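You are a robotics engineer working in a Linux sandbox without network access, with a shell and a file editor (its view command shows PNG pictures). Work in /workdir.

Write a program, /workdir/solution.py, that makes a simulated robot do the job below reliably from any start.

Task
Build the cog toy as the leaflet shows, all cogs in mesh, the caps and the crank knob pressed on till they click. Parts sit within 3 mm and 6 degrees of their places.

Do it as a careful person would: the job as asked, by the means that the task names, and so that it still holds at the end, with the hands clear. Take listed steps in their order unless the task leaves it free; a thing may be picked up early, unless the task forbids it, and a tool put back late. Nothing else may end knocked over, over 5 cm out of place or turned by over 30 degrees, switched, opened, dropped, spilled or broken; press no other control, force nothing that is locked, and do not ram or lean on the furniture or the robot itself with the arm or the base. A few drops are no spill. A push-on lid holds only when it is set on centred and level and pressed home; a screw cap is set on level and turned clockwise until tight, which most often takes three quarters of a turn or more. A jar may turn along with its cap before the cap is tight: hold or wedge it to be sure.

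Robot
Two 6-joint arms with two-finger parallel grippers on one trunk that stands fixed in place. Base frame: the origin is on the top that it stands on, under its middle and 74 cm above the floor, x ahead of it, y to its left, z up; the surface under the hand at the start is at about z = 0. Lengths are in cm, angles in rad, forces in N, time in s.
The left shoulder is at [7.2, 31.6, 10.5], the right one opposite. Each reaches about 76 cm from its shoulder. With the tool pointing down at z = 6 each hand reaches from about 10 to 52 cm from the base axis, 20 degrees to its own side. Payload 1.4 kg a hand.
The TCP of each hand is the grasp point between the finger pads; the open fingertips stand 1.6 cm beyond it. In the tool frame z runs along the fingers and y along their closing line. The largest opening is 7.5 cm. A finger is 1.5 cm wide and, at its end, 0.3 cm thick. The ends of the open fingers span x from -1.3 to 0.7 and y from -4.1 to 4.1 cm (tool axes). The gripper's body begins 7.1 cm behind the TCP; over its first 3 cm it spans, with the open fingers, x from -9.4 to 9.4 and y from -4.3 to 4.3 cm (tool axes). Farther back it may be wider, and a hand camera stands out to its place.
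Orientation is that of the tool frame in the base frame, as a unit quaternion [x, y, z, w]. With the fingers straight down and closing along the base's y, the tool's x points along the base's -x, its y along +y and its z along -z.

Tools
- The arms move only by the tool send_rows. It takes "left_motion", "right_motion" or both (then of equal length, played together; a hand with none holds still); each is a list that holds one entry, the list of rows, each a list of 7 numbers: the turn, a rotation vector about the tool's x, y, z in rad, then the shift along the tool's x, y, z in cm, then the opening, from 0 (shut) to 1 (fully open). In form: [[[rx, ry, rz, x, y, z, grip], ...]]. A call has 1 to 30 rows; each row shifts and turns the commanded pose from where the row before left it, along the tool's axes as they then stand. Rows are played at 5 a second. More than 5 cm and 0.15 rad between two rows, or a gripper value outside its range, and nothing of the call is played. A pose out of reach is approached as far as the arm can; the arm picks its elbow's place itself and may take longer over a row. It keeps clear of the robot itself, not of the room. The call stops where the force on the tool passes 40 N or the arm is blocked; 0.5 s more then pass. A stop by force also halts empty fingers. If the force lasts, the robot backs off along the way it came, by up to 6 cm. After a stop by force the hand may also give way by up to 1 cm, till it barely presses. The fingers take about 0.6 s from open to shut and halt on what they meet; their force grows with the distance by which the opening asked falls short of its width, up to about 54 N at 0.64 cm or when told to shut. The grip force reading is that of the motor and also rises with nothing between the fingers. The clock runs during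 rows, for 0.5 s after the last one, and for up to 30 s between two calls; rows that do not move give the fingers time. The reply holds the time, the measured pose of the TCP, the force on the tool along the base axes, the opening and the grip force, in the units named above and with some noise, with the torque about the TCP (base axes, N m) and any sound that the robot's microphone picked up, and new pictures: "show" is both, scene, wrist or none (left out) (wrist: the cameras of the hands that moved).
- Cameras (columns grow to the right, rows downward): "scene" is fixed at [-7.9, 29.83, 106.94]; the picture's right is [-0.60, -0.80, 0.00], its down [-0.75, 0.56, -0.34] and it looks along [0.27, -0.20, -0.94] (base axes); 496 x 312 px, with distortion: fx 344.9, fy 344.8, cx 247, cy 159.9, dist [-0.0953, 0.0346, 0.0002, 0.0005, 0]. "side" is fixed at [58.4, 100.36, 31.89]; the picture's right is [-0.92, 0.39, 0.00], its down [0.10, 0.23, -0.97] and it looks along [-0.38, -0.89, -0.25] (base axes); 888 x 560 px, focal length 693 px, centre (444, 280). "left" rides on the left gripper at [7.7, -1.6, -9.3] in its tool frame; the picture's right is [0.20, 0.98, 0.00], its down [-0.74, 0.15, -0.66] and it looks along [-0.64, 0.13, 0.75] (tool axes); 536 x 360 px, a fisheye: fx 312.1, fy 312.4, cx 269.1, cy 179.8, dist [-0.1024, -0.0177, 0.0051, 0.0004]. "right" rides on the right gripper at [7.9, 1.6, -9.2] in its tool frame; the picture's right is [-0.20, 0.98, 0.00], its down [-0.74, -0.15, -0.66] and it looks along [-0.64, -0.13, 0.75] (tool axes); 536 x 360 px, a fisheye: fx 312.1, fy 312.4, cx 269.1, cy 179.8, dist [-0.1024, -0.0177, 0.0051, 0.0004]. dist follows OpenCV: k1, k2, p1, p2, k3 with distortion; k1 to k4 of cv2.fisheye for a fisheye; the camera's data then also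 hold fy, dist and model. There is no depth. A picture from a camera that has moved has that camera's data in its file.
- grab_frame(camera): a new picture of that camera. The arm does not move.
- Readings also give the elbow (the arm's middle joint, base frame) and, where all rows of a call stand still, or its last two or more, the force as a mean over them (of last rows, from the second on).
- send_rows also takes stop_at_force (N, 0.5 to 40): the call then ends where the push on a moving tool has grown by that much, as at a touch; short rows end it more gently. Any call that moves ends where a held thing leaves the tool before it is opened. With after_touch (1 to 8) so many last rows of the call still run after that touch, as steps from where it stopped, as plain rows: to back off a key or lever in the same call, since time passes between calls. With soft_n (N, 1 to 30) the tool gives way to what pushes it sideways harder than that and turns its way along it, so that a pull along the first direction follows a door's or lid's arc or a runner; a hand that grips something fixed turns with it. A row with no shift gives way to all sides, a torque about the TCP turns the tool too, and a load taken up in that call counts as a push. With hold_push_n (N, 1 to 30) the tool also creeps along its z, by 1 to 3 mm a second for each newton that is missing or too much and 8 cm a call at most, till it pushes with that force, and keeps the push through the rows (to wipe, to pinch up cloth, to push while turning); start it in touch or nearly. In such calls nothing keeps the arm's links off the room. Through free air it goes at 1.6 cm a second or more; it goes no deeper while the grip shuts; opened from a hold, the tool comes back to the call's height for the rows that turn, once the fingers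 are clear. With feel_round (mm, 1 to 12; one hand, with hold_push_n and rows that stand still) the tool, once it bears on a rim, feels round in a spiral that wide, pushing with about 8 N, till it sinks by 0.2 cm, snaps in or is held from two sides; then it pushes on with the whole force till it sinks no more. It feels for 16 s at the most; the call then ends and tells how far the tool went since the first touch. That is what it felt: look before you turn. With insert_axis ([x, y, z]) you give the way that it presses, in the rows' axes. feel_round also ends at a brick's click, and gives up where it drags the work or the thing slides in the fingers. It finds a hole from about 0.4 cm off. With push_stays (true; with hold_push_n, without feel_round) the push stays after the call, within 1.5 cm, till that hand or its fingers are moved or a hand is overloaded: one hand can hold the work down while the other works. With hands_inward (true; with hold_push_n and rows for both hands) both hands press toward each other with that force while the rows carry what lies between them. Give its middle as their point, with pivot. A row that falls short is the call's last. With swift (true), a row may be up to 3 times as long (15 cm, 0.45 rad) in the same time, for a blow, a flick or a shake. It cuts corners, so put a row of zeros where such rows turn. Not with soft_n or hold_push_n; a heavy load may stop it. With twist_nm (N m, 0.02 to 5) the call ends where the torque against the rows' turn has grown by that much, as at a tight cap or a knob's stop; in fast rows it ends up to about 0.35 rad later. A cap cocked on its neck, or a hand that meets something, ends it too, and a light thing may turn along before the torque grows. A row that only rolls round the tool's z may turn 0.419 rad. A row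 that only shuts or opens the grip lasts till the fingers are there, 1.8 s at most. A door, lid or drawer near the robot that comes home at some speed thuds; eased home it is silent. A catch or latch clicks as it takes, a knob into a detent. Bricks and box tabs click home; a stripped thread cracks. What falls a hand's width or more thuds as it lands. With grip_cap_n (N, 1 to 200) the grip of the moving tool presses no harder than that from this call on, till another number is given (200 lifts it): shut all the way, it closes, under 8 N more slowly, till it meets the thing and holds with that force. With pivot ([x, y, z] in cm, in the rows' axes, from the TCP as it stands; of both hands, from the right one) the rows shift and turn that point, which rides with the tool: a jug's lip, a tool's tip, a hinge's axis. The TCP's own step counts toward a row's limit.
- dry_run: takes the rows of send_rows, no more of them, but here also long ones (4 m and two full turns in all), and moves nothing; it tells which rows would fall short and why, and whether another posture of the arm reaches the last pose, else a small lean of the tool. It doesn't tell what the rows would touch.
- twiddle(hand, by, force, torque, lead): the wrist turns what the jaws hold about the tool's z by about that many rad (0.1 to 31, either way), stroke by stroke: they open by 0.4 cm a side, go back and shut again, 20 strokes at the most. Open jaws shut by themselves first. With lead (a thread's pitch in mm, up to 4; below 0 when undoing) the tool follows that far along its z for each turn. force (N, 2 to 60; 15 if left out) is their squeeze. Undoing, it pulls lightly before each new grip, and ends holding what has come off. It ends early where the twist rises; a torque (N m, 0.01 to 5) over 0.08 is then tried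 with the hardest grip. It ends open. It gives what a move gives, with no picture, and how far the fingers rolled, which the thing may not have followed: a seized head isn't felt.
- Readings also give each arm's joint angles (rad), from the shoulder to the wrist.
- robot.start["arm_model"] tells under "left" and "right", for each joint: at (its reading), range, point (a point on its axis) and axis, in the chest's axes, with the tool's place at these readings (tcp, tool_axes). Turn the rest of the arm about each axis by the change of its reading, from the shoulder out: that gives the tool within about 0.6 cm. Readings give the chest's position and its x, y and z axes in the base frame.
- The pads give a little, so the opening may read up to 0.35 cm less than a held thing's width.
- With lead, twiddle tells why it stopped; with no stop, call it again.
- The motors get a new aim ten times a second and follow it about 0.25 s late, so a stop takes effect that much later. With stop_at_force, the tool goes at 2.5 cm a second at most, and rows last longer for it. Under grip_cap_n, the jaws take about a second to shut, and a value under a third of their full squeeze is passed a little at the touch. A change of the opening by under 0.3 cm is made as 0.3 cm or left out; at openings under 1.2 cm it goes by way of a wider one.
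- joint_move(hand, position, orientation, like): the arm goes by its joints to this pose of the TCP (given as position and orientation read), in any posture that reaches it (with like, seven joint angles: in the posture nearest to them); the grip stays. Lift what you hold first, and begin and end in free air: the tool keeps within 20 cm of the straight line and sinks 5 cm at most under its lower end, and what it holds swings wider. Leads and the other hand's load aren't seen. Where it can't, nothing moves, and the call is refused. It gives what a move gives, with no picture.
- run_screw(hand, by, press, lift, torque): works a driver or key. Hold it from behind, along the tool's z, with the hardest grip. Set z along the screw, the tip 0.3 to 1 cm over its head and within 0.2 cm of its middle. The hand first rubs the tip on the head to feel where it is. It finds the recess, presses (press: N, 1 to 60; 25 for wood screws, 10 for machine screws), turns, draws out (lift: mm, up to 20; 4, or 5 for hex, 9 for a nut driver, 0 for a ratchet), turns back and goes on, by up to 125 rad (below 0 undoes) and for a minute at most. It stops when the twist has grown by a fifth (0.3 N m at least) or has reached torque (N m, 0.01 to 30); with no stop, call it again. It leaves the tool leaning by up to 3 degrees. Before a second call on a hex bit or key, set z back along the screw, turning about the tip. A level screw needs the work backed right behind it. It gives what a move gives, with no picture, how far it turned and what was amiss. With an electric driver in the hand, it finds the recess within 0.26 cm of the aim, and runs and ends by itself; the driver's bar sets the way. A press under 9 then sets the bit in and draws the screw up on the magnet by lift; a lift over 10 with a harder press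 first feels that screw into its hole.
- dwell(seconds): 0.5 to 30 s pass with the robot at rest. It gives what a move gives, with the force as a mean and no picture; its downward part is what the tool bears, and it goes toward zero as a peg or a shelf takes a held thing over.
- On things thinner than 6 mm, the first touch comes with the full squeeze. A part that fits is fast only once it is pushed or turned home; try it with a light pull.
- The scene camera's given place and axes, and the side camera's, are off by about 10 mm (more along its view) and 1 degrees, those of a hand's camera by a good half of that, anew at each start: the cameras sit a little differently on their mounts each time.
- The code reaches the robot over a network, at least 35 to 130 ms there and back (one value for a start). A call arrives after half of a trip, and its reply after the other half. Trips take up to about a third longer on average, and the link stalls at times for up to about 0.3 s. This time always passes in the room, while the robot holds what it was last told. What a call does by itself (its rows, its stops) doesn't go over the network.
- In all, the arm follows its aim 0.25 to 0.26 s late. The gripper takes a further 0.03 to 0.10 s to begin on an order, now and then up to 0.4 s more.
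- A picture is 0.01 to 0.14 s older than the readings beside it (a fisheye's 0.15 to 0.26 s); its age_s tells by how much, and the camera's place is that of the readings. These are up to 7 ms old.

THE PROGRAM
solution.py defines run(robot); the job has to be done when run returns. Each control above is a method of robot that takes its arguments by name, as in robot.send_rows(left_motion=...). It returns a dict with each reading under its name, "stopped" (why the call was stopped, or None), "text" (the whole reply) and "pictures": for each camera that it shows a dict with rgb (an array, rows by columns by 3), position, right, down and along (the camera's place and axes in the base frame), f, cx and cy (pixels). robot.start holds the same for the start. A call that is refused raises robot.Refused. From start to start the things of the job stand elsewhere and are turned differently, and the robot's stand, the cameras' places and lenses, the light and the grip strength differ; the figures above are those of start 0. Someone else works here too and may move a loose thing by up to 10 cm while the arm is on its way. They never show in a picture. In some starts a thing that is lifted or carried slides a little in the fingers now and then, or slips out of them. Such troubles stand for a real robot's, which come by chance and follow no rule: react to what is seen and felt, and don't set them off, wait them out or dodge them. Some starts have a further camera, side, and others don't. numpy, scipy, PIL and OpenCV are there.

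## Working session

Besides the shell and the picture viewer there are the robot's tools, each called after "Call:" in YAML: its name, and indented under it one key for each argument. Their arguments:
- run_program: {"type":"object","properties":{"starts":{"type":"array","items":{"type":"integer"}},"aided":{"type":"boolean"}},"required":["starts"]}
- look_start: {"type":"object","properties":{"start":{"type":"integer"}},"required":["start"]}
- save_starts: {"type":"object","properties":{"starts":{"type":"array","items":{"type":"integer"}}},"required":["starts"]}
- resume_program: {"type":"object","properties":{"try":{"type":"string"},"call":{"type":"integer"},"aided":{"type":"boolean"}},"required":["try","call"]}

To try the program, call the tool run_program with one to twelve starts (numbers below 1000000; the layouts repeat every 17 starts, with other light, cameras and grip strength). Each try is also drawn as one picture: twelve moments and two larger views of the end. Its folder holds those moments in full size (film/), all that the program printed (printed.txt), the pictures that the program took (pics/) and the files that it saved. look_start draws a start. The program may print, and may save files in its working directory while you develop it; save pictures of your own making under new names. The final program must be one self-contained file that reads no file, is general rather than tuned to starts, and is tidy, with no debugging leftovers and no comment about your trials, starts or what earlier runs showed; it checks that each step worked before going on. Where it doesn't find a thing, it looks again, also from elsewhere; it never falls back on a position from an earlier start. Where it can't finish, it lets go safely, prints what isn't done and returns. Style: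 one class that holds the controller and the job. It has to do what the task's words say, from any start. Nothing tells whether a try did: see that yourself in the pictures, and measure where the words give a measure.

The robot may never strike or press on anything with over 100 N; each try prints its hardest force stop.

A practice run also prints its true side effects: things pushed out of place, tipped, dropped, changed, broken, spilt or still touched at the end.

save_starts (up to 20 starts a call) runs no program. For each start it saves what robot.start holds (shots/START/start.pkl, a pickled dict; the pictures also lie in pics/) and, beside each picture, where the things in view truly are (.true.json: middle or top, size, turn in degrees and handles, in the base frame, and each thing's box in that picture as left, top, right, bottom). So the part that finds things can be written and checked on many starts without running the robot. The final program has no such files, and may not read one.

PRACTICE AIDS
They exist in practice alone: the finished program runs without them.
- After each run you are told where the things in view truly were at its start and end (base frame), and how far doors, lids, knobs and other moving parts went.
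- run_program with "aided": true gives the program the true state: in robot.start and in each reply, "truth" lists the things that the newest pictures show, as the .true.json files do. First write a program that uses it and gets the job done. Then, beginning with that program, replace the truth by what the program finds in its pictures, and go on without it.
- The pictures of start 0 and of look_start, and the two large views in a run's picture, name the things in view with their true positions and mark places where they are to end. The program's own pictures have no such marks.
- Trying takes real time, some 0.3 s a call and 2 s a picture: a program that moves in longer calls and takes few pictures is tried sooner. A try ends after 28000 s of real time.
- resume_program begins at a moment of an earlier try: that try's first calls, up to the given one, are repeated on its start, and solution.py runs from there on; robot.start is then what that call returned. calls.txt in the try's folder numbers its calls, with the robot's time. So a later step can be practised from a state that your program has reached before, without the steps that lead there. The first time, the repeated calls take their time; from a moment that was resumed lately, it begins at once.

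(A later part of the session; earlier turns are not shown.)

```bash
cd /workdir/src; cat c_1look.py
```

```text
    # ------------------------------------------------------------ pictures

    def snapshot(self, hand):
        """A view from the hand's camera, with the hand at rest."""
        if hand.name not in (self.reply.get('pictures') or {}):
            self.play_rows(hand, still=1, show='wrist')
        picture = self.reply['pictures'][hand.name]
        axes = np.array([picture['right'], picture['down'], picture['along']], float).T
        camera = pose(picture['position'], Rotation.from_matrix(axes).as_rotvec())
        shot = Record(index=hand.index, foot=hand.foot, angles=hand.angles, play=hand.play,
                      torques=gravity_torques(hand.angles),
                      mount=inv(forward(hand.foot, hand.angles)) @ camera)
        if hand.mount is None:
            hand.mount = inv(hand.reading) @ camera
            hand.lens = {key: picture[key] for key in ('f', 'fy', 'cx', 'cy', 'dist')}
        return Record(hand=hand, shot=shot, lens=hand.lens, opening=hand.opening,
                      rgb=np.float32(picture['rgb']), camera=self.camera_of(shot))

    def develop(self, view):
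        """Masks the fingers and the picture's dark corners, and names the colours."""
        hand, (rows, columns) = view.hand, view.rgb.shape[:2]
        y, x = np.indices((rows, columns))
        rim = np.hypot(x - view.lens['cx'], y - view.lens['cy']) > .45 * columns
        hidden = np.uint8(rim & (view.rgb.max(2) < 20))
        pieces = [np.linspace(*finger[level:level + 2], 4).reshape(-1, 3)
                  for finger in finger_corners(view.opening) for level in range(3)]
        pieces += [np.array([(x, y + dy, z) for x, z in ((.9, -5.6), (-9, -5), (.9, -8))
                             for dy in (0, 1.5)]) for y in np.arange(-6, 5, 1.5)]
        for piece in pieces:
            outline = cv2.convexHull(np.int32(self.in_hand_pixels(hand, piece)))
            cv2.fillConvexPoly(hidden, outline, 1)
        hidden[[0, -1]] = hidden[:, [0, -1]] = 1
        view.clear = cv2.dilate(hidden, np.ones((7, 7), np.uint8)) == 0
        view.labels, hand.chroma = classify(view.rgb, view.clear, hand.chroma)
        return view

    def look(self, hand):
        return self.develop(self.snapshot(hand))

    def find_fingertips(self, hand, views):
        """The open fingers are what stays dark while all else goes by."""
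        light = np.percentile([view.rgb.mean(2) for view in views], 70, axis=0).astype(np.float32)
        light = cv2.resize(light, None, fx=4, fy=4, interpolation=cv2.INTER_CUBIC)
        tips = []
        for finger in finger_corners(FULL_OPENING):
            tip, knee = self.in_hand_pixels(hand, finger[:2, :2].mean(1))
            corner = np.int32(4 * (tip - (55, 55))).clip(0)
            window = light[corner[1]:corner[1] + 520, corner[0]:corner[0] + 440]
            dark = np.uint8(window < np.percentile(window, (2, 70)).mean())
            _, pieces, stats, _ = cv2.connectedComponentsWithStats(dark)
            points = np.argwhere(pieces == 1 + stats[1:, cv2.CC_STAT_AREA].argmax())[:, ::-1]
            outward = points @ unit(tip - knee)
            tips.append((points[outward > outward.max() - 4].mean(0) + corner - 1.5) / 4
                        + .5 * unit(tip - knee))
        hand.tips = np.array(tips)

    def find_leaflet(self, views):
        """The leaflet's foot is a stretch of paper with table before it and at both ends."""
        def pattern(x, y):
            beside = np.abs(y) - LEAFLET.width / 2
            return ((x > 0) & (x < 2) & (beside < 0), (x < 0) & (x > -2) & (beside < 0),
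                    (np.abs(x) < 1.5) & (beside > 0) & (beside < 3))
        table = from_above(views, 0, 'table')
        layers = [from_above(views, 0, 'white'), table, table / 2]
        score, frame = best_rectangle(layers, pattern, np.arange(-70, 71, 2) * DEG)
        self.log('leaflet', score, frame[:2, 3], heading(frame) / DEG)  #dbg
        if score > 1.6:
            self.leaflet = frame
            self.furniture = self.map_furniture()

    # ------------------------------------------------------------ the board

    def toy(self, without=None):
        """The board's solids with those of the parts on it, in the board's frame."""
        return self.models['board'] + [body for part in self.fitted_parts() if part is not without
                                       for body in placed(self.models[part.kind], part.seat)]

    def carried(self):
        return [(self.models[hand.held.kind], hand.held.pose) for hand in self.hands if hand.held]

    def fit_slab(self, view, guess, covariance, widths):
        """Fits the board's outline to where the table ends."""
        toy, region = self.toy(), ~shows(view, 'table') * (1 - .5 * ~shows(view, 'wood'))
        return fit(view, toy[:1], guess, covariance, widths, (), region,
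                   [(toy[1:], guess)] + self.carried())

    def fit_toy(self, view, guess, covariance, widths=(6, 3)):
        """Fits the board with all that is on it, starting from a guess and from its outline."""
        outline = self.fit_slab(view, guess, covariance, widths)
        fits = [fit(view, self.toy(), start, covariance, fine=(6, 4, 2.5, 1.5, 1.2), others=self.carried())
                for start in [guess] + ([outline.pose] if outline else [])]
        return max(filter(None, fits), key=lambda found: found.support, default=None)

    def find_board(self, views):
        """Finds the board anew and calibrates the arms on it, from rough to fine."""
        def pattern(x, y):
            out = np.maximum(np.abs(x) - BOARD.length / 2, np.abs(y) - BOARD.width / 2)
            return out < 0, (out > 0) & (out < 3)
        colours = {'wood'} | {KINDS[part.kind].colour for part in self.fitted_parts()} - {'white', 'black'}
        layers = [from_above(views, 1.5, *colours), from_above(views, 1.5, 'table')]
        score, frame = best_rectangle(layers, pattern, np.arange(0, 180, 4) * DEG)
        if score < 1.05:
            raise RuntimeError('the board is not in sight')
        board, earlier = Record(pose=frame), self.sightings
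        inner = apply(frame, np.c_[board_outline() * .8, np.full(len(board_outline()), BOARD.height)])
        cover = [lookup(shows(view, *colours), pixels_of(view, inner)).mean() for view in views]
        good = [views[i] for i in np.argsort(cover)[::-1] if cover[i] > .12]
        for widths, slack in (((45, 30, 20, 12, 8, 5, 3), 20), ((20, 12, 8, 5, 3), 8)):
            self.sightings = list(earlier)
            for view in good:
                noise = loose(slack / 10, slack / 200) + view_noise(view, board.pose, slack)
                found = self.fit_slab(view, board.pose, noise, widths)
                if found and found.support > .7 and found.count > 30:
                    self.note(view, found, board, found.pose)
                    self.calibrate(2 * (slack > 10), views)
            self.calibrate(4, views)
        turns = [board.pose, board.pose @ about('z', np.pi)]
        fits = [[self.fit_toy(view, guess, view_noise(view, guess, 4)) for view in good] for guess in turns]
        better = np.argmax([sum(found.support for found in row if found) for row in fits])
        board.pose, self.sightings = turns[better], list(earlier)
        for view, found in zip(good, fits[better]):
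            if found and found.support > .5 and found.count > 40:
                self.note(view, found, board, found.pose)
        if len(self.sightings) < len(earlier) + 2:
            raise RuntimeError('the board could not be measured')
        self.calibrate(4, views)
        self.board = board

    def fit_seated(self, view, part, board, lift=0.):
        """Fits a part at its seat on the board, free to turn and to sit somewhat higher."""
        spec = KINDS[part.kind]
        return fit(view, self.models[part.kind], board @ part.seat,
                   loose(.05, .1 * bool(spec.teeth), .03 + lift), (10, 6, 3),
                   region=shows(view, spec.colour), others=[(self.toy(part), board)] + self.carried())

    def locate_board(self, view):
        """Where this view has the board, after reading how its cogs are turned. None if it is
        not where it was."""
        guess = self.board.pose
        noise = loose(.15, .01) + view_noise(view, guess, 2)
        found = self.fit_toy(view, guess, noise, (12, 6, 3))
        if not found:
            return None
        cogs = [part for part in self.fitted_parts() if KINDS[part.kind].teeth]
        for part in cogs:
            cog = self.fit_seated(view, part, found.pose)
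            if cog and cog.support > .6 and cog.count > 40:
                turn = heading(inv(found.pose @ part.seat) @ cog.pose)
                self.log('   ', part.kind, 'turned', round(turn / DEG, 1), round(cog.support, 2), cog.count)  #dbg
                part.seat = part.seat @ about('z', turn)
        if cogs:
            found = fit(view, self.toy(), found.pose, noise, others=self.carried()) or found
        self.log('  board', round(found.support, 2), found.count, gap(found.pose, guess), np.sqrt(np.diag(found.spread))[:3])  #dbg
        if found.support < .55:
            return None
        if norm(gap(found.pose, guess) * (1, 1, 0, 0, 0, 12)) > .7:
            self.board = Record(pose=pose(found.pose[:3, 3] * (1, 1, 0), heading(found.pose) * UP))
        self.note(view, found, self.board, found.pose)
        seen = inv(view.camera) @ found.pose
        self.calibrate(1, [view])
        return view.camera @ seen

    # ------------------------------------------------------------ the loose parts

    def fitted_parts(self):
        return [part for part in self.parts if part.seat is not None]

    def loose_parts(self):
        return [part for part in self.parts if part.seat is None
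                and all(part is not hand.held for hand in self.hands)]

    def forget(self, part):
        self.parts = [other for other in self.parts if other is not part]
        self.last_seen[part.kind] = middle_of(part.kind, part.pose) * (1, 1, 0)

    def fit_part(self, view, kind, guess, odd, shift=.6, coarse=(5, 3)):
        """Fits a part that rests flat on the table or, if it is odd, anyhow."""
        turn = .15 * bool(KINDS[kind].teeth) if abs(guess[2, 2]) > .9 else .4
        noise = loose(shift, turn, .7 * odd, .25 * odd) + view_noise(view, guess, 1.5)
        found = fit(view, self.models[kind], guess, noise, coarse, region=shows(view, KINDS[kind].colour),
                    others=[(self.toy(), self.board.pose)] + self.carried())
        if found:
            found.odd = odd
        return found

    def blobs(self, view, kind, anywhere):
        """The rays toward patches of a part's colour and size; unless it may be anywhere, only
        toward those that have the bare table round them."""
        spec, eye = KINDS[kind], view.camera[:3, 3]
        patch = cv2.morphologyEx(np.uint8(shows(view, spec.colour)), cv2.MORPH_OPEN,
                                 cv2.getStructuringElement(cv2.MORPH_CROSS, (3, 3)))
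        taken = [middle_of(kind, self.board.pose @ part.seat) for part in self.fitted_parts()
                 if part.kind == kind]
        taken += [middle_of(kind, hand.held.pose) for hand in self.hands
                  if hand.held and hand.held.kind == kind]
        for outline in cv2.findContours(patch, cv2.RETR_EXTERNAL, cv2.CHAIN_APPROX_NONE)[0]:
            hull = cv2.convexHull(outline)
            size = cv2.moments(hull)
            if size['m00'] < 25:
                continue
            centre = np.array([size['m10'], size['m01']]) / size['m00']
            ray = view.camera[:3, :3] @ unproject(view.lens, centre)
            if ray[2] > -.3 or any(norm(np.cross(spot - eye, ray)) < spec.radius for spot in taken):
                continue
            spot = eye + ray * (.8 - eye[2]) / ray[2]
            thick = DISC if spec.teeth else min(spec.height, 2.5)
            area = size['m00'] * (norm(spot - eye) / view.lens['f']) ** 2
            expected = np.pi * spec.radius ** 2 * -ray[2] + 2 * spec.radius * thick * norm(ray[:2])
            filled = shows(view, spec.colour)[cv2.fillConvexPoly(0 * patch, hull, 1) > 0].mean()
            around = outline[:, 0] + 5 * unit(outline[:, 0] - centre)
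            alone = (lookup(view.clear, around).mean() > .85
                     and lookup(shows(view, 'table'), around).mean() > .6)
            if (.35 < area / expected < 2.6 and filled > (.8 if kind == 'knob' else .45)
                    and height_at(self.furniture, spot) < .5 and (alone or anywhere)):
                yield ray

    def identify(self, view, kind, ray, anywhere):
        """How a part rests along this ray: the best fit of the ways it could."""
        spec, eye = KINDS[kind], view.camera[:3, 3]
        phases = np.arange(3) * 2 * np.pi / 3 / spec.teeth if spec.teeth else [0]
        flat = [(0, 0, phase) for phase in phases]
        lying = [(yaw, np.pi / 2, 0) for yaw in np.arange(8) * np.pi / 4]
        if spec.teeth:
            other = [(0, np.pi, phase) for phase in phases]
            leaning = [(yaw, lean, phase) for yaw in np.arange(6) * np.pi / 3 for lean in (.4, .8)
                       for phase in phases]
        else:
            other, leaning = (flat if kind == 'knob' else lying), []
        rounds = [(lying if kind == 'knob' else flat, 0, False)]
        if anywhere:
            rounds += [(other, 0, False)]
            spot = apply(inv(self.board.pose), (eye + ray * (2 - eye[2]) / ray[2])[None])[0]
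            near = (np.abs(spot[:2]) < np.array([BOARD.length, BOARD.width]) / 2 + spec.radius + 1).all()
            rounds += [(rounds[0][0] + other + leaning, level, True)
                       for level in ((BOARD.height, SEAT + DISC, 0) if near else (0,))]
        best = None
        for ways, level, odd in rounds:
            for yaw, lean, phase in ways:
                guess = resting(kind, level * UP, yaw, lean) @ about('z', phase)
                spot = eye + ray * (middle_of(kind, guess)[2] - .2 - eye[2]) / ray[2]
                found = self.fit_part(view, kind, pose(spot * (1, 1, 0)) @ guess, odd)
                if found and found.share > (.4 if anywhere else .7):
                    found.score = found.support - .1 * odd
                    best = found if not best or found.score > best.score else best
            if best and best.score > .8:
                break
        return best if best and best.support > .68 else None

    def votes(self, view, kind, frames):
        """What a view says for each of a part's look-alike poses."""
        spec = KINDS[kind]
        if kind == 'red cog':
            top = np.c_[circle(.15, 6) + (PIN.offset, 0), np.full(6, DISC + PIN.height - .15)]
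            pixels = pixels_of(view, apply(frames, top))
            pale = np.log((lookup(view.rgb[..., 1], pixels) + 4) / (lookup(view.rgb[..., 0], pixels) + 4))
            clear = lookup(view.clear, pixels).all(1)
            return clear * (pale.mean(1) - np.median(pale[clear]) - .15) if clear.sum() > 5 else 0
        if kind == 'yellow cog':
            fits = [fit(view, self.models[kind][1:2], frame, loose(.01, .005), fine=(1.5,))
                    for frame in frames[:7]]
            return np.tile([found.support if found else 0 for found in fits], 2)
        if kind not in PRESSED:
            return np.zeros(len(frames)) if spec.teeth else frames[:, 2, 2]
        toward = apply(inv(frames[0]), view.camera[None, :3, 3])[0] - spec.height / 2 * UP
        end, facing = spec.height * (toward[2] > 0), abs(unit(toward)[2]) - .25
        rings = [pixels_of(view, apply(frames[0], np.c_[circle(radius, 12), np.full(12, end)]))
                 for radius in (.12, .68)]
        if facing < 0 or not lookup(view.clear, rings[0]).all():
            return 0
        centre, rim = (np.median(lookup(view.rgb[..., 0], ring)) for ring in rings)
        hollow = np.clip((.78 - centre / (rim + 1)) * 5, -1, 1) * facing * 10 / norm(toward)
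        return hollow * np.array((-1, 1) if end else (1, -1))

    def take_sighting(self, view, part, found):
        """Takes a fit as a part's pose; of those that look alike, the one with most votes."""
        frames = nearest_twin(part.kind, found.pose, part.pose) @ twins(part.kind)
        part.votes = part.votes + self.votes(view, part.kind, frames)
        best = part.votes.argmax()
        part.pose, part.votes, part.odd = frames[best], np.roll(part.votes, -best), found.odd
        part.looks += found.support
        if part.mark and not found.odd and found.pose[2, 2] > .99:
            self.note(view, found, part.mark, nearest_twin(part.kind, found.pose, part.mark.pose))

    def register(self, view, lost=None):
        """Updates the list of loose parts from a view; one kind may be looked for anywhere."""
        for part in self.loose_parts():
            middle = middle_of(part.kind, part.pose)
            pixels = pixels_of(view, middle + np.c_[circle(.5, 8), np.zeros(8)])
            if lookup(shows(view, 'table'), pixels).all() and norm(middle - view.camera[:3, 3]) < 35:
                self.log('  gone', part.kind, middle)  #dbg
                self.forget(part)
        for kind in KINDS:
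            if sum(part.kind == kind for part in self.fitted_parts()) == sum(step.kind == kind for step in STEPS):
                continue
            for ray in self.blobs(view, kind, kind == lost):
                found = self.identify(view, kind, ray, kind == lost)
                if found:
                    self.take_sighting(view, self.part_at(kind, found), found)

    def part_at(self, kind, found):
        """The loose part that a fit is of: a known one, or a new one."""
        middle = middle_of(kind, found.pose)
        for part in self.loose_parts():
            if part.kind == kind and norm(middle_of(kind, part.pose) - middle) < 1.9:
                return part
        level = pose(middle * (1, 1, 0), heading(found.pose) * UP)
        part = Record(kind=kind, pose=found.pose, odd=found.odd, looks=0., votes=np.zeros(len(twins(kind))),
                      mark=Record(pose=level), seat=None, in_hand=None, tried=[])
        self.parts.append(part)
        self.log('  new', kind, middle, posture(found.pose), round(found.support, 2), found.odd)  #dbg
        return part

    def sweep(self, hand):
        """Views that show the hand's half of the table."""
        views, hand.grip = [], 1.
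        for stance in SURVEY:
            try:
                self.travel(hand, self.stance(hand, *stance), not views, still=2, show='wrist')
                views.append(self.snapshot(hand))
            except RuntimeError:
                continue
        self.park(hand)
        return views

    def survey(self):
        """Looks over the whole table with both hands, calibrates and lists the things."""
        views = []
        for hand in self.hands:
            own = self.sweep(hand)
            self.find_fingertips(hand, own)
            views += own
        self.calibrate(3, views)
        for view in views:
            self.develop(view)
        self.find_board(views)
        self.find_leaflet(views)
        for view in views:
            self.register(view)
        self.calibrate(3, views)
        for part in self.parts:
            if part.pose[2, 2] > .99:
                part.pose = nearest_twin(part.kind, part.mark.pose, part.pose)
        self.log('survey', [(p.kind, posture(p.pose), middle_of(p.kind, p.pose)[:2].round(1).tolist(), round(float(p.looks), 1)) for p in self.parts])  #dbg
        return views  #dbg

    def views_of(self, spot, count):
        """Views of a spot from several sides, taken as they are asked for."""
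        yaw, tilt, back = (each.ravel() for each in np.meshgrid(
            np.arange(12) * np.pi / 6, np.array([0, 15, 30, 45]) * DEG, (10, 14, 19)))
        tools = pose(spot) @ about('z', yaw) @ about('y', np.pi - tilt) @ pose(np.outer(back, (.35, 0, -1)))
        hands = [hand for hand in self.hands if hand.held] or self.hands
        costs = np.array([self.effort(hand, tools, -1.5, self.heights(), FULL_OPENING, hand.held)
                          for hand in hands]) + (tilt / (25 * DEG)) ** 2 + np.abs(back - 14) / 8
        for _ in range(count):
            which, best = np.unravel_index(costs.argmin(), costs.shape)
            if not np.isfinite(costs.min()):
                return
            costs += 6 * (np.abs(wrap(yaw - yaw[best])) < 1.2)
            costs[1 - which:2 - which] += 1
            hand = hands[which]
            hand.grip = 0. if hand.held else 1.
            self.park(self.hands[1 - hand.index])
            self.travel(hand, tools[best], still=3, show='wrist')
            yield self.look(hand)
```

```bash
cd /workdir/src; cat c_2job.py; cat z_dev.py m_main.py m_dry.py
```

```text
    # ------------------------------------------------------------ planning

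    @staticmethod
    def grasps(part):
        """Tool poses that would hold a part where it rests."""
        spec, frame, count, shifts = KINDS[part.kind], part.pose, 24, [0]
        tips = spec.tips
        if posture(frame) == 'lying':
            axis = frame[:3, 2]
            side = unit(np.cross(UP, axis))
            frame = pose(middle_of(part.kind, frame))
            frame[:3, :3] = np.c_[axis, side, np.cross(axis, side)]
            count, tips = 2, .15 - spec.radius
            shifts = np.unique(np.array([-1, 0, 1]) * max(0, spec.height / 2 - .85))
        elif posture(frame) == 'inverted':
            frame, tips = frame @ twins(part.kind)[1], .15
        elif part.kind == 'yellow cog':
            count = PINION.teeth
        yaw, tilt, shift = (each.ravel() for each in np.meshgrid(
            np.arange(count) * 2 * np.pi / count, TILTS, shifts))
        corners = FINGER[0] - PAD
        drop = (np.outer(np.cos(tilt), corners[:, 2]) + np.outer(np.sin(tilt), corners[:, 0])).max(1)
        return (frame @ pose(np.c_[shift, 0 * shift, drop + tips]) @ about('z', yaw)
                @ about('y', np.pi - tilt) @ pose(-PAD))

    def effort(self, hand, tools, rise, ground, opening, load=None):
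        """How awkward it is to move between these poses and so far above them; infinite where
        it can't be done. A hand that already holds a part makes do with smaller margins."""
        least, tight = (1 * DEG, -.4) if hand.held else (3 * DEG, -.1)
        cost = np.full(len(tools), np.inf)
        which = np.flatnonzero(self.leeway(hand, self.angles_for(hand, tools, rounds=0)) > -4 * DEG)
        if len(which):
            low, high = (self.angles_for(hand, raised(tools[which], z), rounds=1) for z in sorted((0, rise)))
            leeway = np.minimum(self.leeway(hand, low), self.leeway(hand, high))
            which, low, leeway = (each[leeway > least] for each in (which, low, leeway))
        if len(which):
            room, wide = (self.room(hand, low, ground, opening + more, load) for more in (0, 1.5))
            cost[which] = np.where(room > tight, 2 * np.exp(-leeway / (4 * DEG)) + .1 * low[:, 5] ** 2
                                   + low[:, 4] ** 2 + .5 * (wide < -.1) + 2 * (room < -.1), np.inf)
        return cost

    @staticmethod
    def lift_for(part, ground):
        """How far a part has to go straight up to be free."""
        return max(HOVER, height_at(ground, part.pose[:3, 3]) + 1 - part.pose[2, 3])

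    def holds(self, part, ground):
        """The best ways to hold a part, for each hand that can: tool poses in its frame, and costs."""
        for hand in self.hands:
            if hand.held is part:
                return [(hand, inv(part.in_hand)[None], np.zeros(1))]
        tools, options = self.grasps(part), []
        for hand in self.hands:
            cost = self.effort(hand, tools, self.lift_for(part, ground), ground, KINDS[part.kind].width + 1.6)
            cost += (slant(tools) / (30 * DEG)) ** 2
            for failed in part.tried:
                cost += 3 * (norm(gap(tools, failed) * (1, 1, 1, 8, 8, 8), axis=1) < 4)
            which = np.argsort(cost)[:np.isfinite(cost).sum()]
            if len(which):
                options.append((hand, inv(part.pose) @ tools[which], cost[which]))
        return options

    def plans(self, part, goals, rise, ground, on_board):
        """For each group of goals, the least awkward way for one hand to bring a part there."""
        best = [Record(cost=np.inf) for _ in goals]
        for hand, holds, picking in self.holds(part, ground):
            count = min(len(holds), 6000 // goals[..., 0, 0].size + 8) if posture(part.pose) == 'upright' else None
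            tools = (goals[:, :, None] @ holds[:count]).reshape(-1, 4, 4)
            cost = self.effort(hand, tools, rise, ground, KINDS[part.kind].width + 1)
            cost += (slant(tools) / ((16 if on_board else 60) * DEG)) ** 2
            cost = cost.reshape(*goals.shape[:2], -1) + picking[:count]
            cost += 12 * np.abs(wrap(slant(goals), np.pi / 2))[..., None]
            for group, table in enumerate(cost):
                goal, hold = np.unravel_index(table.argmin(), table.shape)
                if table.min() < best[group].cost:
                    best[group] = Record(cost=table.min(), hand=hand, hold=holds[hold],
                                         goal=goals[group, goal], on_board=on_board)
        return best

    def seats(self, step):
        """The poses on the board at which a step's part may end, a cog's in mesh with its mate."""
        spot, teeth = AXLES[step.axle] * (1, 1, 0), KINDS[step.kind].teeth
        fitted = {part.kind: part.seat for part in self.fitted_parts()}
        yaws = np.arange(24) * np.pi / 12
        if step.kind == 'knob':
            spot = apply(fitted['red cog'], np.array([[PIN.offset, 0, 0]]))[0] * (1, 1, 0)
        if step.kind in MATES:
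            mate, count = MATES[step.kind]
            line = np.arctan2(*(spot - fitted[mate][:3, 3])[1::-1])
            turned = count * (line - heading(fitted[mate])) - np.pi
            yaws = line + np.pi + (turned + 2 * np.pi * np.arange(teeth)) / teeth
        return pose(spot + step.height * UP, np.outer(yaws, UP))

    @staticmethod
    def span(step):
        """The height of the peg's top over the part's seat, and the height where it is let go."""
        top = PIN.height if step.kind == 'knob' else AXLES[step.axle, 2] - step.height
        return top, max(0., top - KINDS[step.kind].height - .8) if 'spacer' in step.kind else 0.

    def plan_fitting(self, part, step, ground):
        top, end = self.span(step)
        goals = raised(self.board.pose @ self.seats(step), end)
        return self.plans(part, goals[None], top + 1.6 - end, ground, True)[0]

    def free_spots(self, part, ground):
        """Bare spots on the table, spread out, the roomy ones and those between the arms first."""
        room = cv2.distanceTransform(np.uint8(ground < .3), cv2.DIST_L2, 5) * CELL
        spots = np.dstack([*np.mgrid[9:48:1.5, -48:49:1.5], np.zeros((26, 65))]).reshape(-1, 3)
        spare = height_at(room, spots) - max(KINDS[part.kind].radius, KINDS[part.kind].height / 2)
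        reach = np.array([norm(spots - hand.foot, axis=1) for hand in self.hands])
        score = np.minimum(spare, 8) - .4 * (reach.max(0) - 38).clip(0, 12)
        score[(spare < 1.5) | (reach.min(0) < 16) | (reach.min(0) > 46)] = -np.inf
        chosen = []
        while len(chosen) < 20 and np.isfinite(score.max()):
            chosen.append(spots[score.argmax()])
            score[norm(spots - chosen[-1], axis=1) < 8] = -np.inf
        return np.array(chosen).reshape(-1, 3)

    @staticmethod
    def rests(part, spots, how):
        """Poses over each spot from which a part would come to rest in this posture."""
        spec, now = KINDS[part.kind], posture(part.pose)
        tipping = np.arctan2(spec.radius, spec.height / 2)
        leans = {'upright': 0, 'lying': np.pi / 2, 'inverted': np.pi}[how] + np.zeros(1)
        if how != now or part.odd:
            leans = leans + np.array([0, .33, .44]) * (tipping if how == 'upright' else np.pi / 2 - tipping)
        yaw, lean = (each.ravel() for each in np.meshgrid(np.arange(12) * np.pi / 6, leans))
        return resting(part.kind, spots[:, None], yaw, lean)

    def route(self, part, step):
        """The next move for a part: onto the board, or to a spot from which it gets on better."""
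        ground, now = self.heights(without=part), posture(part.pose)
        best = self.plan_fitting(part, step, ground) if now == 'upright' else Record(cost=np.inf)
        spots = self.free_spots(part, ground)
        if best.cost < RELAY + 1 or not len(spots):
            return best
        stages = ['upright', 'lying', 'inverted']
        stage = stages.index(now)
        for how in stages[max(stage - 1, 0):stage + 1]:
            goals = self.rests(part, spots, how)
            if how == now != 'upright':
                goals = goals[:6, :12:3].reshape(-1, 1, 4, 4)
            for plan in sorted(self.plans(part, goals, HOVER, ground, False), key=lambda plan: plan.cost):
                plan.cost += RELAY + 40 * stages.index(how)
                if plan.cost >= best.cost:
                    break
                spot = middle_of(part.kind, plan.goal) * (1, 1, 0)
                there = Record(**{**vars(part), 'odd': False, 'tried': [], 'pose': resting(
                    part.kind, spot, heading(plan.goal), stages.index(how) * np.pi / 2)})
                if how == 'upright':
                    onward = self.plan_fitting(there, step, ground)
                else:
                    onward = self.plans(there, self.rests(there, spot[None], stages[stages.index(how) - 1]),
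                                        HOVER, ground, False)[0]
                plan.cost += min(onward.cost, 20 + norm(spot - self.board.pose[:3, 3]) / 4)
                best = plan if plan.cost < best.cost else best
        return best

    def choose(self, step):
        """The part for a step and its next move; None if no such part is known."""
        parts = [part for part in self.loose_parts() if part.kind == step.kind]
        if not parts:
            return None, None
        doubts = [3 / (1 + part.looks) ** 2 - 3 * (part.in_hand is not None) for part in parts]
        direct = [self.plan_fitting(part, step, self.heights(without=part)).cost
                  if posture(part.pose) == 'upright' else np.inf for part in parts]
        far = [norm(part.pose[:3, 3] - self.board.pose[:3, 3]) / 20 for part in parts]
        for index in np.argsort(np.minimum(direct, 6 + np.array(far)) + doubts):
            plan = self.route(parts[index], step)
            if np.isfinite(plan.cost):
                return parts[index], plan
        raise RuntimeError(f'no hand can take the {step.kind}')

    # ------------------------------------------------------------ handling

    def measure_loose(self, view, part):
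        """Measures a part from close by; tells whether it is about where it was thought to be."""
        before = part.pose
        found = self.fit_part(view, part.kind, before, part.odd, .4, (14, 10, 6, 3))
        self.log('  hover', found and (round(found.support, 2), found.count, gap(found.pose, before), np.sqrt(np.diag(found.spread))[:3]), part.votes[:2])  #dbg
        if not found or found.support < .6:
            self.forget(part)
            self.register(view, part.kind)
            return False
        if norm(gap(found.pose, before)[:2]) > .8:
            part.mark = None
        self.take_sighting(view, part, found)
        seen = inv(view.camera) @ part.pose
        self.calibrate(1, [view])
        part.pose = view.camera @ seen
        return norm(gap(part.pose, before) * (1, 1, 1, 6, 6, 6)) < 1.5

    def pick(self, part, plan):
        hand, spec = plan.hand, KINDS[part.kind]
        lift = self.lift_for(part, self.heights(without=part))
        self.park(self.hands[1 - hand.index])
        hand.grip = min(1., (spec.width + 1.6) / FULL_OPENING)
        part.tried.append(part.pose @ plan.hold)
        self.travel(hand, raised(part.pose @ plan.hold, lift), still=3, show='wrist')
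        if not self.measure_loose(self.look(hand), part):
            part.tried.pop()
            return
        self.close_in(hand, part.pose @ plan.hold, (.9, .1), .2)
        self.set_grip(hand, 0)
        self.log('  gripped', hand.opening)  #dbg
        if not -.5 < hand.opening - spec.width < .35:
            self.set_grip(hand, spec.width + 1.6)
            raise RuntimeError(f'the fingers missed the {part.kind}')
        part.in_hand = inv(self.tool(hand)) @ part.pose
        part.in_hand[1, 3] -= middle_of(part.kind, part.in_hand)[1]
        hand.held, part.mark, part.tried = part, None, []
        self.glide(hand, raised(self.tool(hand), lift))

    def measure_held(self, view, part):
        """Measures how a part sits in the fingers, in which it may have slid or turned."""
        spec, tool = KINDS[part.kind], self.tool(view.hand)
        axes = np.kron(np.eye(2), tool[:3, :3])
        steady = np.array([.15, .04, .1, .012, .015 + .05 * part.odd, .05 * bool(spec.teeth)])
        fits = [fit(view, self.models[part.kind], part.pose, axes * spread ** 2 @ axes.T, coarse,
                    region=shows(view, spec.colour))
                for spread, coarse in ((steady, (6, 3)), (steady + (.3, 0, .3, 0, .12, 0), (20, 12, 6, 3)))]
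        self.log('  held', [found and (round(found.support, 2), found.count, gap(found.pose, part.pose) @ axes) for found in fits])  #dbg
        scores = [found.support + bonus if found else 0 for found, bonus in zip(fits, (.15, 0))]
        if max(scores) > .55:
            part.pose = fits[np.argmax(scores)].pose
            part.in_hand = inv(tool) @ part.pose

    def let_go(self, hand, rise, **options):
        part, hand.held = hand.held, None
        self.set_grip(hand, hand.opening + 1.1)
        self.glide(hand, raised(self.tool(hand), rise), **options)
        return part

    def put_down(self, part, plan):
        """Sets a held part on the table, if the picture shows the spot still free."""
        hand, spec = plan.hand, KINDS[part.kind]
        self.travel(hand, raised(plan.goal, HOVER) @ plan.hold, still=3, show='wrist')
        view = self.look(hand)
        self.measure_held(view, part)
        self.register(view)
        ground, goal = self.heights(), plan.goal @ inv(part.in_hand)
        if not np.isfinite(self.effort(hand, goal[None], HOVER, ground, spec.width + 1, part)[0]):
            raise RuntimeError(f'there is no room to put the {part.kind} down')
        self.close_in(hand, goal, (.7,), 1)
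        self.sink(hand, self.tool(hand)[2, 3] - goal[2, 3] + .2)
        lean = np.round(slant(-plan.goal) / (np.pi / 2)) * np.pi / 2
        part.pose = resting(part.kind, middle_of(part.kind, part.pose) * (1, 1, 0), heading(part.pose), lean)
        part.odd = False
        self.let_go(hand, HOVER)

    def line_up(self, part, step, hand, height, twist):
        """Looks at the held part and the board together, and brings it right over its peg."""
        view = self.look(hand)
        self.measure_held(view, part)
        board = self.locate_board(view)
        if board is None:
            self.find_board(list(self.views_of(self.board.pose[:3, 3], 3)))
            raise RuntimeError('the board was not where it had been')
        seats = board @ self.seats(step)
        seat = seats[(seats[:, :3, 0] @ part.pose[:3, 0]).argmax()]
        if step.kind in MATES:
            seat = seat @ about('z', twist * 2 * np.pi / KINDS[step.kind].teeth)
        else:
            seat = seat @ about('z', wrap(heading(part.pose) - heading(seat)))
        goal = seat @ inv(part.in_hand)
        end = self.span(step)[1]
        if not np.isfinite(self.effort(hand, raised(goal, end)[None], height - end, self.heights(),
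                                       KINDS[step.kind].width + 1)[0]):
            raise RuntimeError(f'the {step.kind} can not be put on as it is held')
        self.close_in(hand, goal, (height + .6, height + .3), .09)
        return seat

    def press_home(self, part, hand, seat, top):
        """Presses a cap or the knob on till it clicks; tells whether it did."""
        clicks = self.clicks
        self.sink(hand, part.pose[2, 3] - seat[2, 3] - .1)
        for force, width in ((16, 4), (28, 2)):
            if self.clicks == clicks and (force < 20 or part.pose[2, 3] < seat[2, 3] + top - .35):
                self.feel(hand, force, width)
                self.log('  pressed', force, gap(part.pose, seat)[:3])  #dbg
        return self.clicks > clicks

    def slide_on(self, part, step, hand, seat, top):
        """Slides a spacer or a cog down its axle; tells whether it got there."""
        def above():
            return part.pose[2, 3] - seat[2, 3]
        if self.sink(hand, above() - top + 1.1) > .65:
            self.feel(hand, 6, 5)
            self.log('  felt', gap(part.pose, seat)[:3])  #dbg
            if above() > top - .6:
                return False
        if step.kind in MATES and above() > .7 and self.sink(hand, above() - .3) > .55:
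            return False
        end = self.span(step)[1]
        if above() > end:
            self.sink(hand, above() - end + .1)
        return above() < end + .55

    def put_on(self, part, step, plan):
        """Puts a held part on its peg, and checks in a picture that it sits at its place."""
        hand, top = plan.hand, self.span(step)[0]
        hover = raised(plan.goal, top + 1 - self.span(step)[1]) @ plan.hold
        self.travel(hand, raised(hover, .6), still=1)
        for twist in (0, 0, .25, -.25, .5):
            self.glide(hand, hover, still=2, show='wrist')
            seat = self.line_up(part, step, hand, top, twist)
            hover = raised(seat, top + 1) @ inv(part.in_hand)
            if (self.press_home(part, hand, seat, top) if step.kind in PRESSED
                    else self.slide_on(part, step, hand, seat, top)):
                break
            self.glide(hand, raised(self.tool(hand), hover[2, 3] + .6 - self.tool(hand)[2, 3]))
        else:
            raise RuntimeError(f'the {step.kind} does not go on')
        part.seat = self.seats(step)[0]
        part.seat = part.seat @ about('z', heading(part.pose) - heading(self.board.pose @ part.seat))
        self.let_go(hand, hover[2, 3] + .6 - self.tool(hand)[2, 3], still=3, show='wrist')
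        if not self.sits(self.look(hand), part) and not any(
                self.sits(view, part) for view in self.views_of((self.board.pose @ part.seat)[:3, 3], 3)):
            part.pose, part.seat = self.board.pose @ part.seat, None
            self.forget(part)
            raise RuntimeError(f'the {step.kind} does not sit at its place')

    def sits(self, view, part):
        board = self.locate_board(view)
        found = board is not None and self.fit_seated(view, part, board, .3)
        self.log('  check', found and (round(found.support, 2), found.count, gap(found.pose, board @ part.seat)))  #dbg
        return bool(found) and found.support > .45 and norm(gap(found.pose, board @ part.seat)[:3]) < .3

    # ------------------------------------------------------------ the job

    def search(self, step):
        """Looks for a part of a step's kind: where one was last seen, then over the whole table."""
        def found(view):
            self.register(view, step.kind)
            return any(part.kind == step.kind for part in self.loose_parts())
        for spot in (self.last_seen.pop(step.kind, None), None, self.board.pose[:3, 3]):
            if spot is not None:
                if any(found(view) for view in self.views_of(spot, 3)):
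                    return
                continue
            for hand in sorted(self.hands, key=lambda hand: -self.tool(hand)[1, 3] * hand.side):
                self.park(self.hands[1 - hand.index])
                if sum(found(self.develop(view)) for view in self.sweep(hand)):
                    return
        raise RuntimeError(f'no {step.kind} is in sight')

    def back_off(self):
        """After a trouble, takes a hand that is down among the things straight up."""
        for hand in self.hands:
            ground = self.heights()
            for _ in range(3):
                if self.room(hand, hand.angles, ground, hand.opening, hand.held) > 1:
                    break
                try:
                    self.glide(hand, raised(self.tool(hand), 2))
                except RuntimeError:
                    break

    def advance(self, step):
        """Makes one move toward the end of a step."""
        held = next((hand.held for hand in self.hands if hand.held), None)
        part, plan = (held, self.route(held, step)) if held else self.choose(step)
        self.log('==', step.kind, step.axle, 'held' if held else 'free', part and (part.pose[:3, 3], posture(part.pose), round(plan.cost, 1)), *((plan.hand.name, 'board' if plan.on_board else plan.goal[:3, 3], 'tilts', round(float(slant(part.pose @ plan.hold) / DEG)), round(float(slant(plan.goal @ plan.hold) / DEG))) if plan and np.isfinite(plan.cost) else ()))  #dbg
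        if not part:
            self.search(step)
        elif not held:
            self.pick(part, plan)
        elif not np.isfinite(plan.cost):
            raise RuntimeError(f'there is nowhere to put the {step.kind}')
        elif plan.on_board:
            self.put_on(part, step, plan)
        else:
            self.put_down(part, plan)

    def build(self):
        """Works through the leaflet's steps."""
        while len(self.fitted_parts()) < len(STEPS):
            done, troubles = len(self.fitted_parts()), []
            for _ in range(30):
                self.robot.checkpoint(self)  #dbg
                try:
                    self.advance(STEPS[done])
                except (RuntimeError, self.robot.Refused) as trouble:
                    print(f'trouble: {trouble}')
                    self.log('TROUBLE', trouble)  #dbg
                    troubles.append(str(trouble))
                    self.back_off()
                if len(self.fitted_parts()) > done or troubles[-4:] == 4 * troubles[-1:] != []:
                    break
            if len(self.fitted_parts()) == done:
                raise RuntimeError(troubles[-1] if troubles else 'no move helped')

    def finish(self):
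        """Sets down what a hand still holds and takes both hands out of the way."""
        for hand in self.hands:
            try:
                if hand.held:
                    part, ground = hand.held, self.heights()
                    goals = self.rests(part, self.free_spots(part, ground), posture(part.pose))
                    plan = self.plans(part, goals.reshape(1, -1, 4, 4), HOVER, ground, False)[0]
                    if np.isfinite(plan.cost):
                        self.put_down(part, plan)
                self.park(hand)
            except (RuntimeError, self.robot.Refused) as trouble:
                print(f'trouble with the {hand.name} hand at the end: {trouble}')

    def run(self):
        try:
            if not self.board:  #dbg
                self.survey()  #dbg
            self.build()
        except (RuntimeError, self.robot.Refused) as trouble:
            missing = [f'{step.kind} at axle {step.axle + 1}' for step in STEPS[len(self.fitted_parts()):]]
            print(f'Stopped because {trouble}. Not put on: {", ".join(missing)}.')
        else:
            print('The cog toy is built.')
        self.finish()


import pickle as _pickle, time as _time, traceback as _tb
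np.set_printoptions(precision=2, suppress=True, linewidth=200)


class Recorder:
    def __init__(self, robot):
        self._robot, self.Refused, self.start = robot, robot.Refused, robot.start
        self._file = open('replies.pkl', 'wb')
        self.calls = 0
        self._dump('start', {}, robot.start)

    def _dump(self, name, args, reply):
        if isinstance(reply, dict):
            reply = dict(reply)
            reply['pictures'] = {k: {**p, 'rgb': cv2.imencode('.png', p['rgb'], [cv2.IMWRITE_PNG_COMPRESSION, 1])[1]}
                                 for k, p in (reply.get('pictures') or {}).items()}
        _pickle.dump((name, args, reply), self._file)
        self._file.flush()

    def checkpoint(self, job):
        with open(f'state_{self.calls}.pkl', 'wb') as f:
            _pickle.dump({k: v for k, v in vars(job).items() if k not in ('robot', 'models', 'furniture', 'reply')}, f)

    def __getattr__(self, name):
        def call(**args):
            self.calls += 1
            try:
                reply = getattr(self._robot, name)(**args)
            except self.Refused as error:
                self._dump(name, args, str(error))
                raise
            self._dump(name, args, reply)
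            return reply
        return call


LOG = open('log.txt', 'w')


def restore(job, path):
    vars(job).update(_pickle.load(open(path, 'rb')))
    job.furniture = job.map_furniture()


def run(robot):
    CogToy(Recorder(robot)).run()


def run(robot):
    job = CogToy(Recorder(robot))
    for hand in job.hands:
        job.travel(hand, job.stance(hand, -90, 19), True)
    out = []
    def dry(hand, tool):
        q = inverse(hand.foot, tool)
        if job.leeway(hand, q) < 0 or job.leeway(hand, inverse(hand.foot, raised(tool, 3.5))) < 0:
            return '.'
        folded = job.angles_for(hand, job.stance(hand, 0))
        poses = np.array([hand.reading, forward(hand.foot, np.r_[0, folded[1:]]), forward(hand.foot, np.r_[q[0], folded[1:5], q[5]]), raised(tool, 6), raised(tool, 3), tool])
        steps = np.roll(gap(inv(poses[:-1]) @ poses[1:], np.eye(4)), 3, 1)
        r = robot.dry_run(**{hand.name + '_motion': [[[*map(float, s), .45] for s in steps]]})
        out.append((hand.name, tool, r['text']))
        if len(out) < 3: print(r)
        return 'x' if 'short' in r['text'] and 'no row' not in r['text'].lower() else 'O'
    for spot in ((14.3, -29.1, .55), (8.2, .5, .8)):
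        for hand in job.hands:
            for side in (0, -12, 12) if hand.name == 'right' and spot[0] > 9 else (0,):
                for tilt in (-25, 0, 20, 37):
                    print(spot, hand.name, side, tilt, ''.join(dry(hand, pose(spot) @ about('z', yaw * DEG) @ about('x', side * DEG) @ about('y', np.pi - tilt * DEG) @ pose(-PAD)) for yaw in range(-180, 180, 20)))
    _pickle.dump(out, open('dry.pkl', 'wb'))
```

```bash
cd /workdir/dev; ls; cat t_plan.py; cat replay.py
```

```text
__pycache__
ba.pkl
ba.py
ba2.py
ba3.pkl
ba3.py
base.py
c1.py
cmd.pkl
eng.py
k1.py
k2.py
k3.py
kin.py
replay.py
show.py
src_v0
t1.py
t2.pkl
t2.py
t3.py
t_cls.py
t_cmd.py
t_cov.py
t_p2.py
t_plan.py
t_pole.py
t_pole2.py
t_sur.py
t_v.py
t_x.py
vis0.py
from replay import *
import time
load(globals())
def things(start):
    T={}
    for s in (start,start+17):
        for f in glob.glob(f'/workdir/shots/{s}/pics/*.true.json'):
            for t in json.load(open(f))['things']: T[t['name'],round(t['centre'][0]),round(t['centre'][1])]=t
        if s==start and len(T)>=18:break
    return list(T.values())
class Fake(CogToy):
    rows=0;moves=0
    def play_rows(s,hand,readings=(),still=0,**o):
        readings=np.reshape(readings,(-1,4,4));s.rows+=len(readings)+still+2.5;s.robot.calls+=1
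        if len(readings):
            q=inverse(hand.foot,readings);assert np.isfinite(q).all() and s.leeway(hand,q).min()>-.01,('limit',q)
            hand.reading=readings[-1];hand.angles=q[-1]
        hand.opening=hand.grip*7.5 or s.width
        if hand.held: hand.held.pose=s.tool(hand)@hand.held.in_hand
        s.reply={hand.name+'_force':0}
    def look(s,hand):return Record(hand=hand)
    def measure_loose(s,v,part):s.width=KINDS[part.kind].width;s.moves+=1;return True
    def measure_held(s,v,p):pass
    def register(s,*a):pass
    def locate_board(s,v):return s.board.pose
    def sits(s,v,p):return True
    def feel(s,*a):s.clicks+=1
def make(start,rng):
    st=pickle.load(open(f'/workdir/shots/{start}/start.pkl','rb'))
    job=Fake(Record(start=st,calls=0,checkpoint=lambda j:0,Refused=Refused))
    T=things(start)
    for t in T:
        n=t['name'].replace('axle ','').replace('crank ','');c=np.array(t['centre'])*(1,1,0)
        if n=='cog board':job.board=Record(pose=pose(c,t['yaw']*DEG*UP))
        elif n=='leaflet':
            F=pose(c,(t['yaw']+90)*DEG*UP)@pose((-8.7,0,0));job.leaflet=F;job.furniture=job.map_furniture()
        elif n in KINDS:
            if any(p.kind==n and norm(middle_of(n,p.pose)[:2]-c[:2])<2 for p in job.parts):continue
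            job.parts.append(Record(kind=n,pose=resting(n,c,t['yaw']*DEG,np.pi/2*(n=='knob')),odd=False,looks=5,mark=None,seat=None,in_hand=None,tried=[],votes=0))
    need=[s.kind for s in STEPS]
    for p in job.parts:need.remove(p.kind)
    for n in need:
        room=cv2.distanceTransform(np.uint8(job.heights()<.3),cv2.DIST_L2,5)*CELL
        while True:
            c=np.array([rng.uniform(5,55),rng.uniform(-60,60),0])
            if height_at(room,c)>KINDS[n].radius+3 and min(norm(c-h.foot) for h in job.hands)<55:break
        job.parts.append(Record(kind=n,pose=resting(n,c,rng.uniform(0,6.3),np.pi/2*(n=='knob')),odd=False,looks=5,mark=None,seat=None,in_hand=None,tried=[],votes=0))
    for h in job.hands:
        h.angles=job.angles_for(h,job.stance(h,-45,19));h.reading=forward(h.foot,h.angles)
    return job,need
if __name__=='__main__':
  for start in map(int,sys.argv[1:]):
    LOG=open(f'/tmp/plan{start}.txt','w');job,need=make(start,np.random.default_rng(start));t=time.time()
    job.run();print(start,'invented',need,'leaflet',job.leaflet is not None,'picks',job.moves,'robot s',round(job.rows/5),'cpu',round(time.time()-t),flush=True)
import pickle,cv2,glob,sys,json
import numpy as np
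np.set_printoptions(precision=2,suppress=True,linewidth=200)
class End(BaseException):pass
class Refused(Exception):pass
def folder(run): return glob.glob(f'/workdir/runs/*{run}')[-1]
def entries(run):
    f=open(folder(run)+'/replies.pkl','rb')
    while True:
        try: name,args,r=pickle.load(f)
        except EOFError: return
        yield name,args,r
def decode(r):
    if isinstance(r,dict):
        for p in r['pictures'].values(): p['rgb']=cv2.imdecode(p['rgb'],1)
    return r
class Replay:
    Refused=Refused
    def __init__(s,run,stop=10**9):
        s.it=entries(run);s.start=decode(next(s.it)[2]);s.calls=0;s.stop=stop
    def __getattr__(s,name):
        def call(**a):
            if s.calls>=s.stop: raise End
            try:n,args,r=next(s.it)
            except StopIteration: raise End
            s.calls+=1
            if n!=name: print('DIVERGED at',s.calls,n,name);raise End
            if isinstance(r,str): raise Refused(r)
            return decode(r)
        return call
def source(): return ''.join(open(f).read() for f in ['/workdir/src/a_base.py','/workdir/src/b_ctrl.py']+sorted(glob.glob('/workdir/src/c_*.py')))
def load(g):
    g['LOG']=open('/tmp/log.txt','w')
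    open('/tmp/joined.py','w').write(source());exec(compile(source(),'/tmp/joined.py','exec'),g)
def truth(start):
    T={}
    for f in glob.glob(f'/workdir/shots/{start%17}/pics/*.true.json'):
        for t in json.load(open(f))['things']: T[t['name'],tuple(t['centre'])]=t
    return list(T.values())
```

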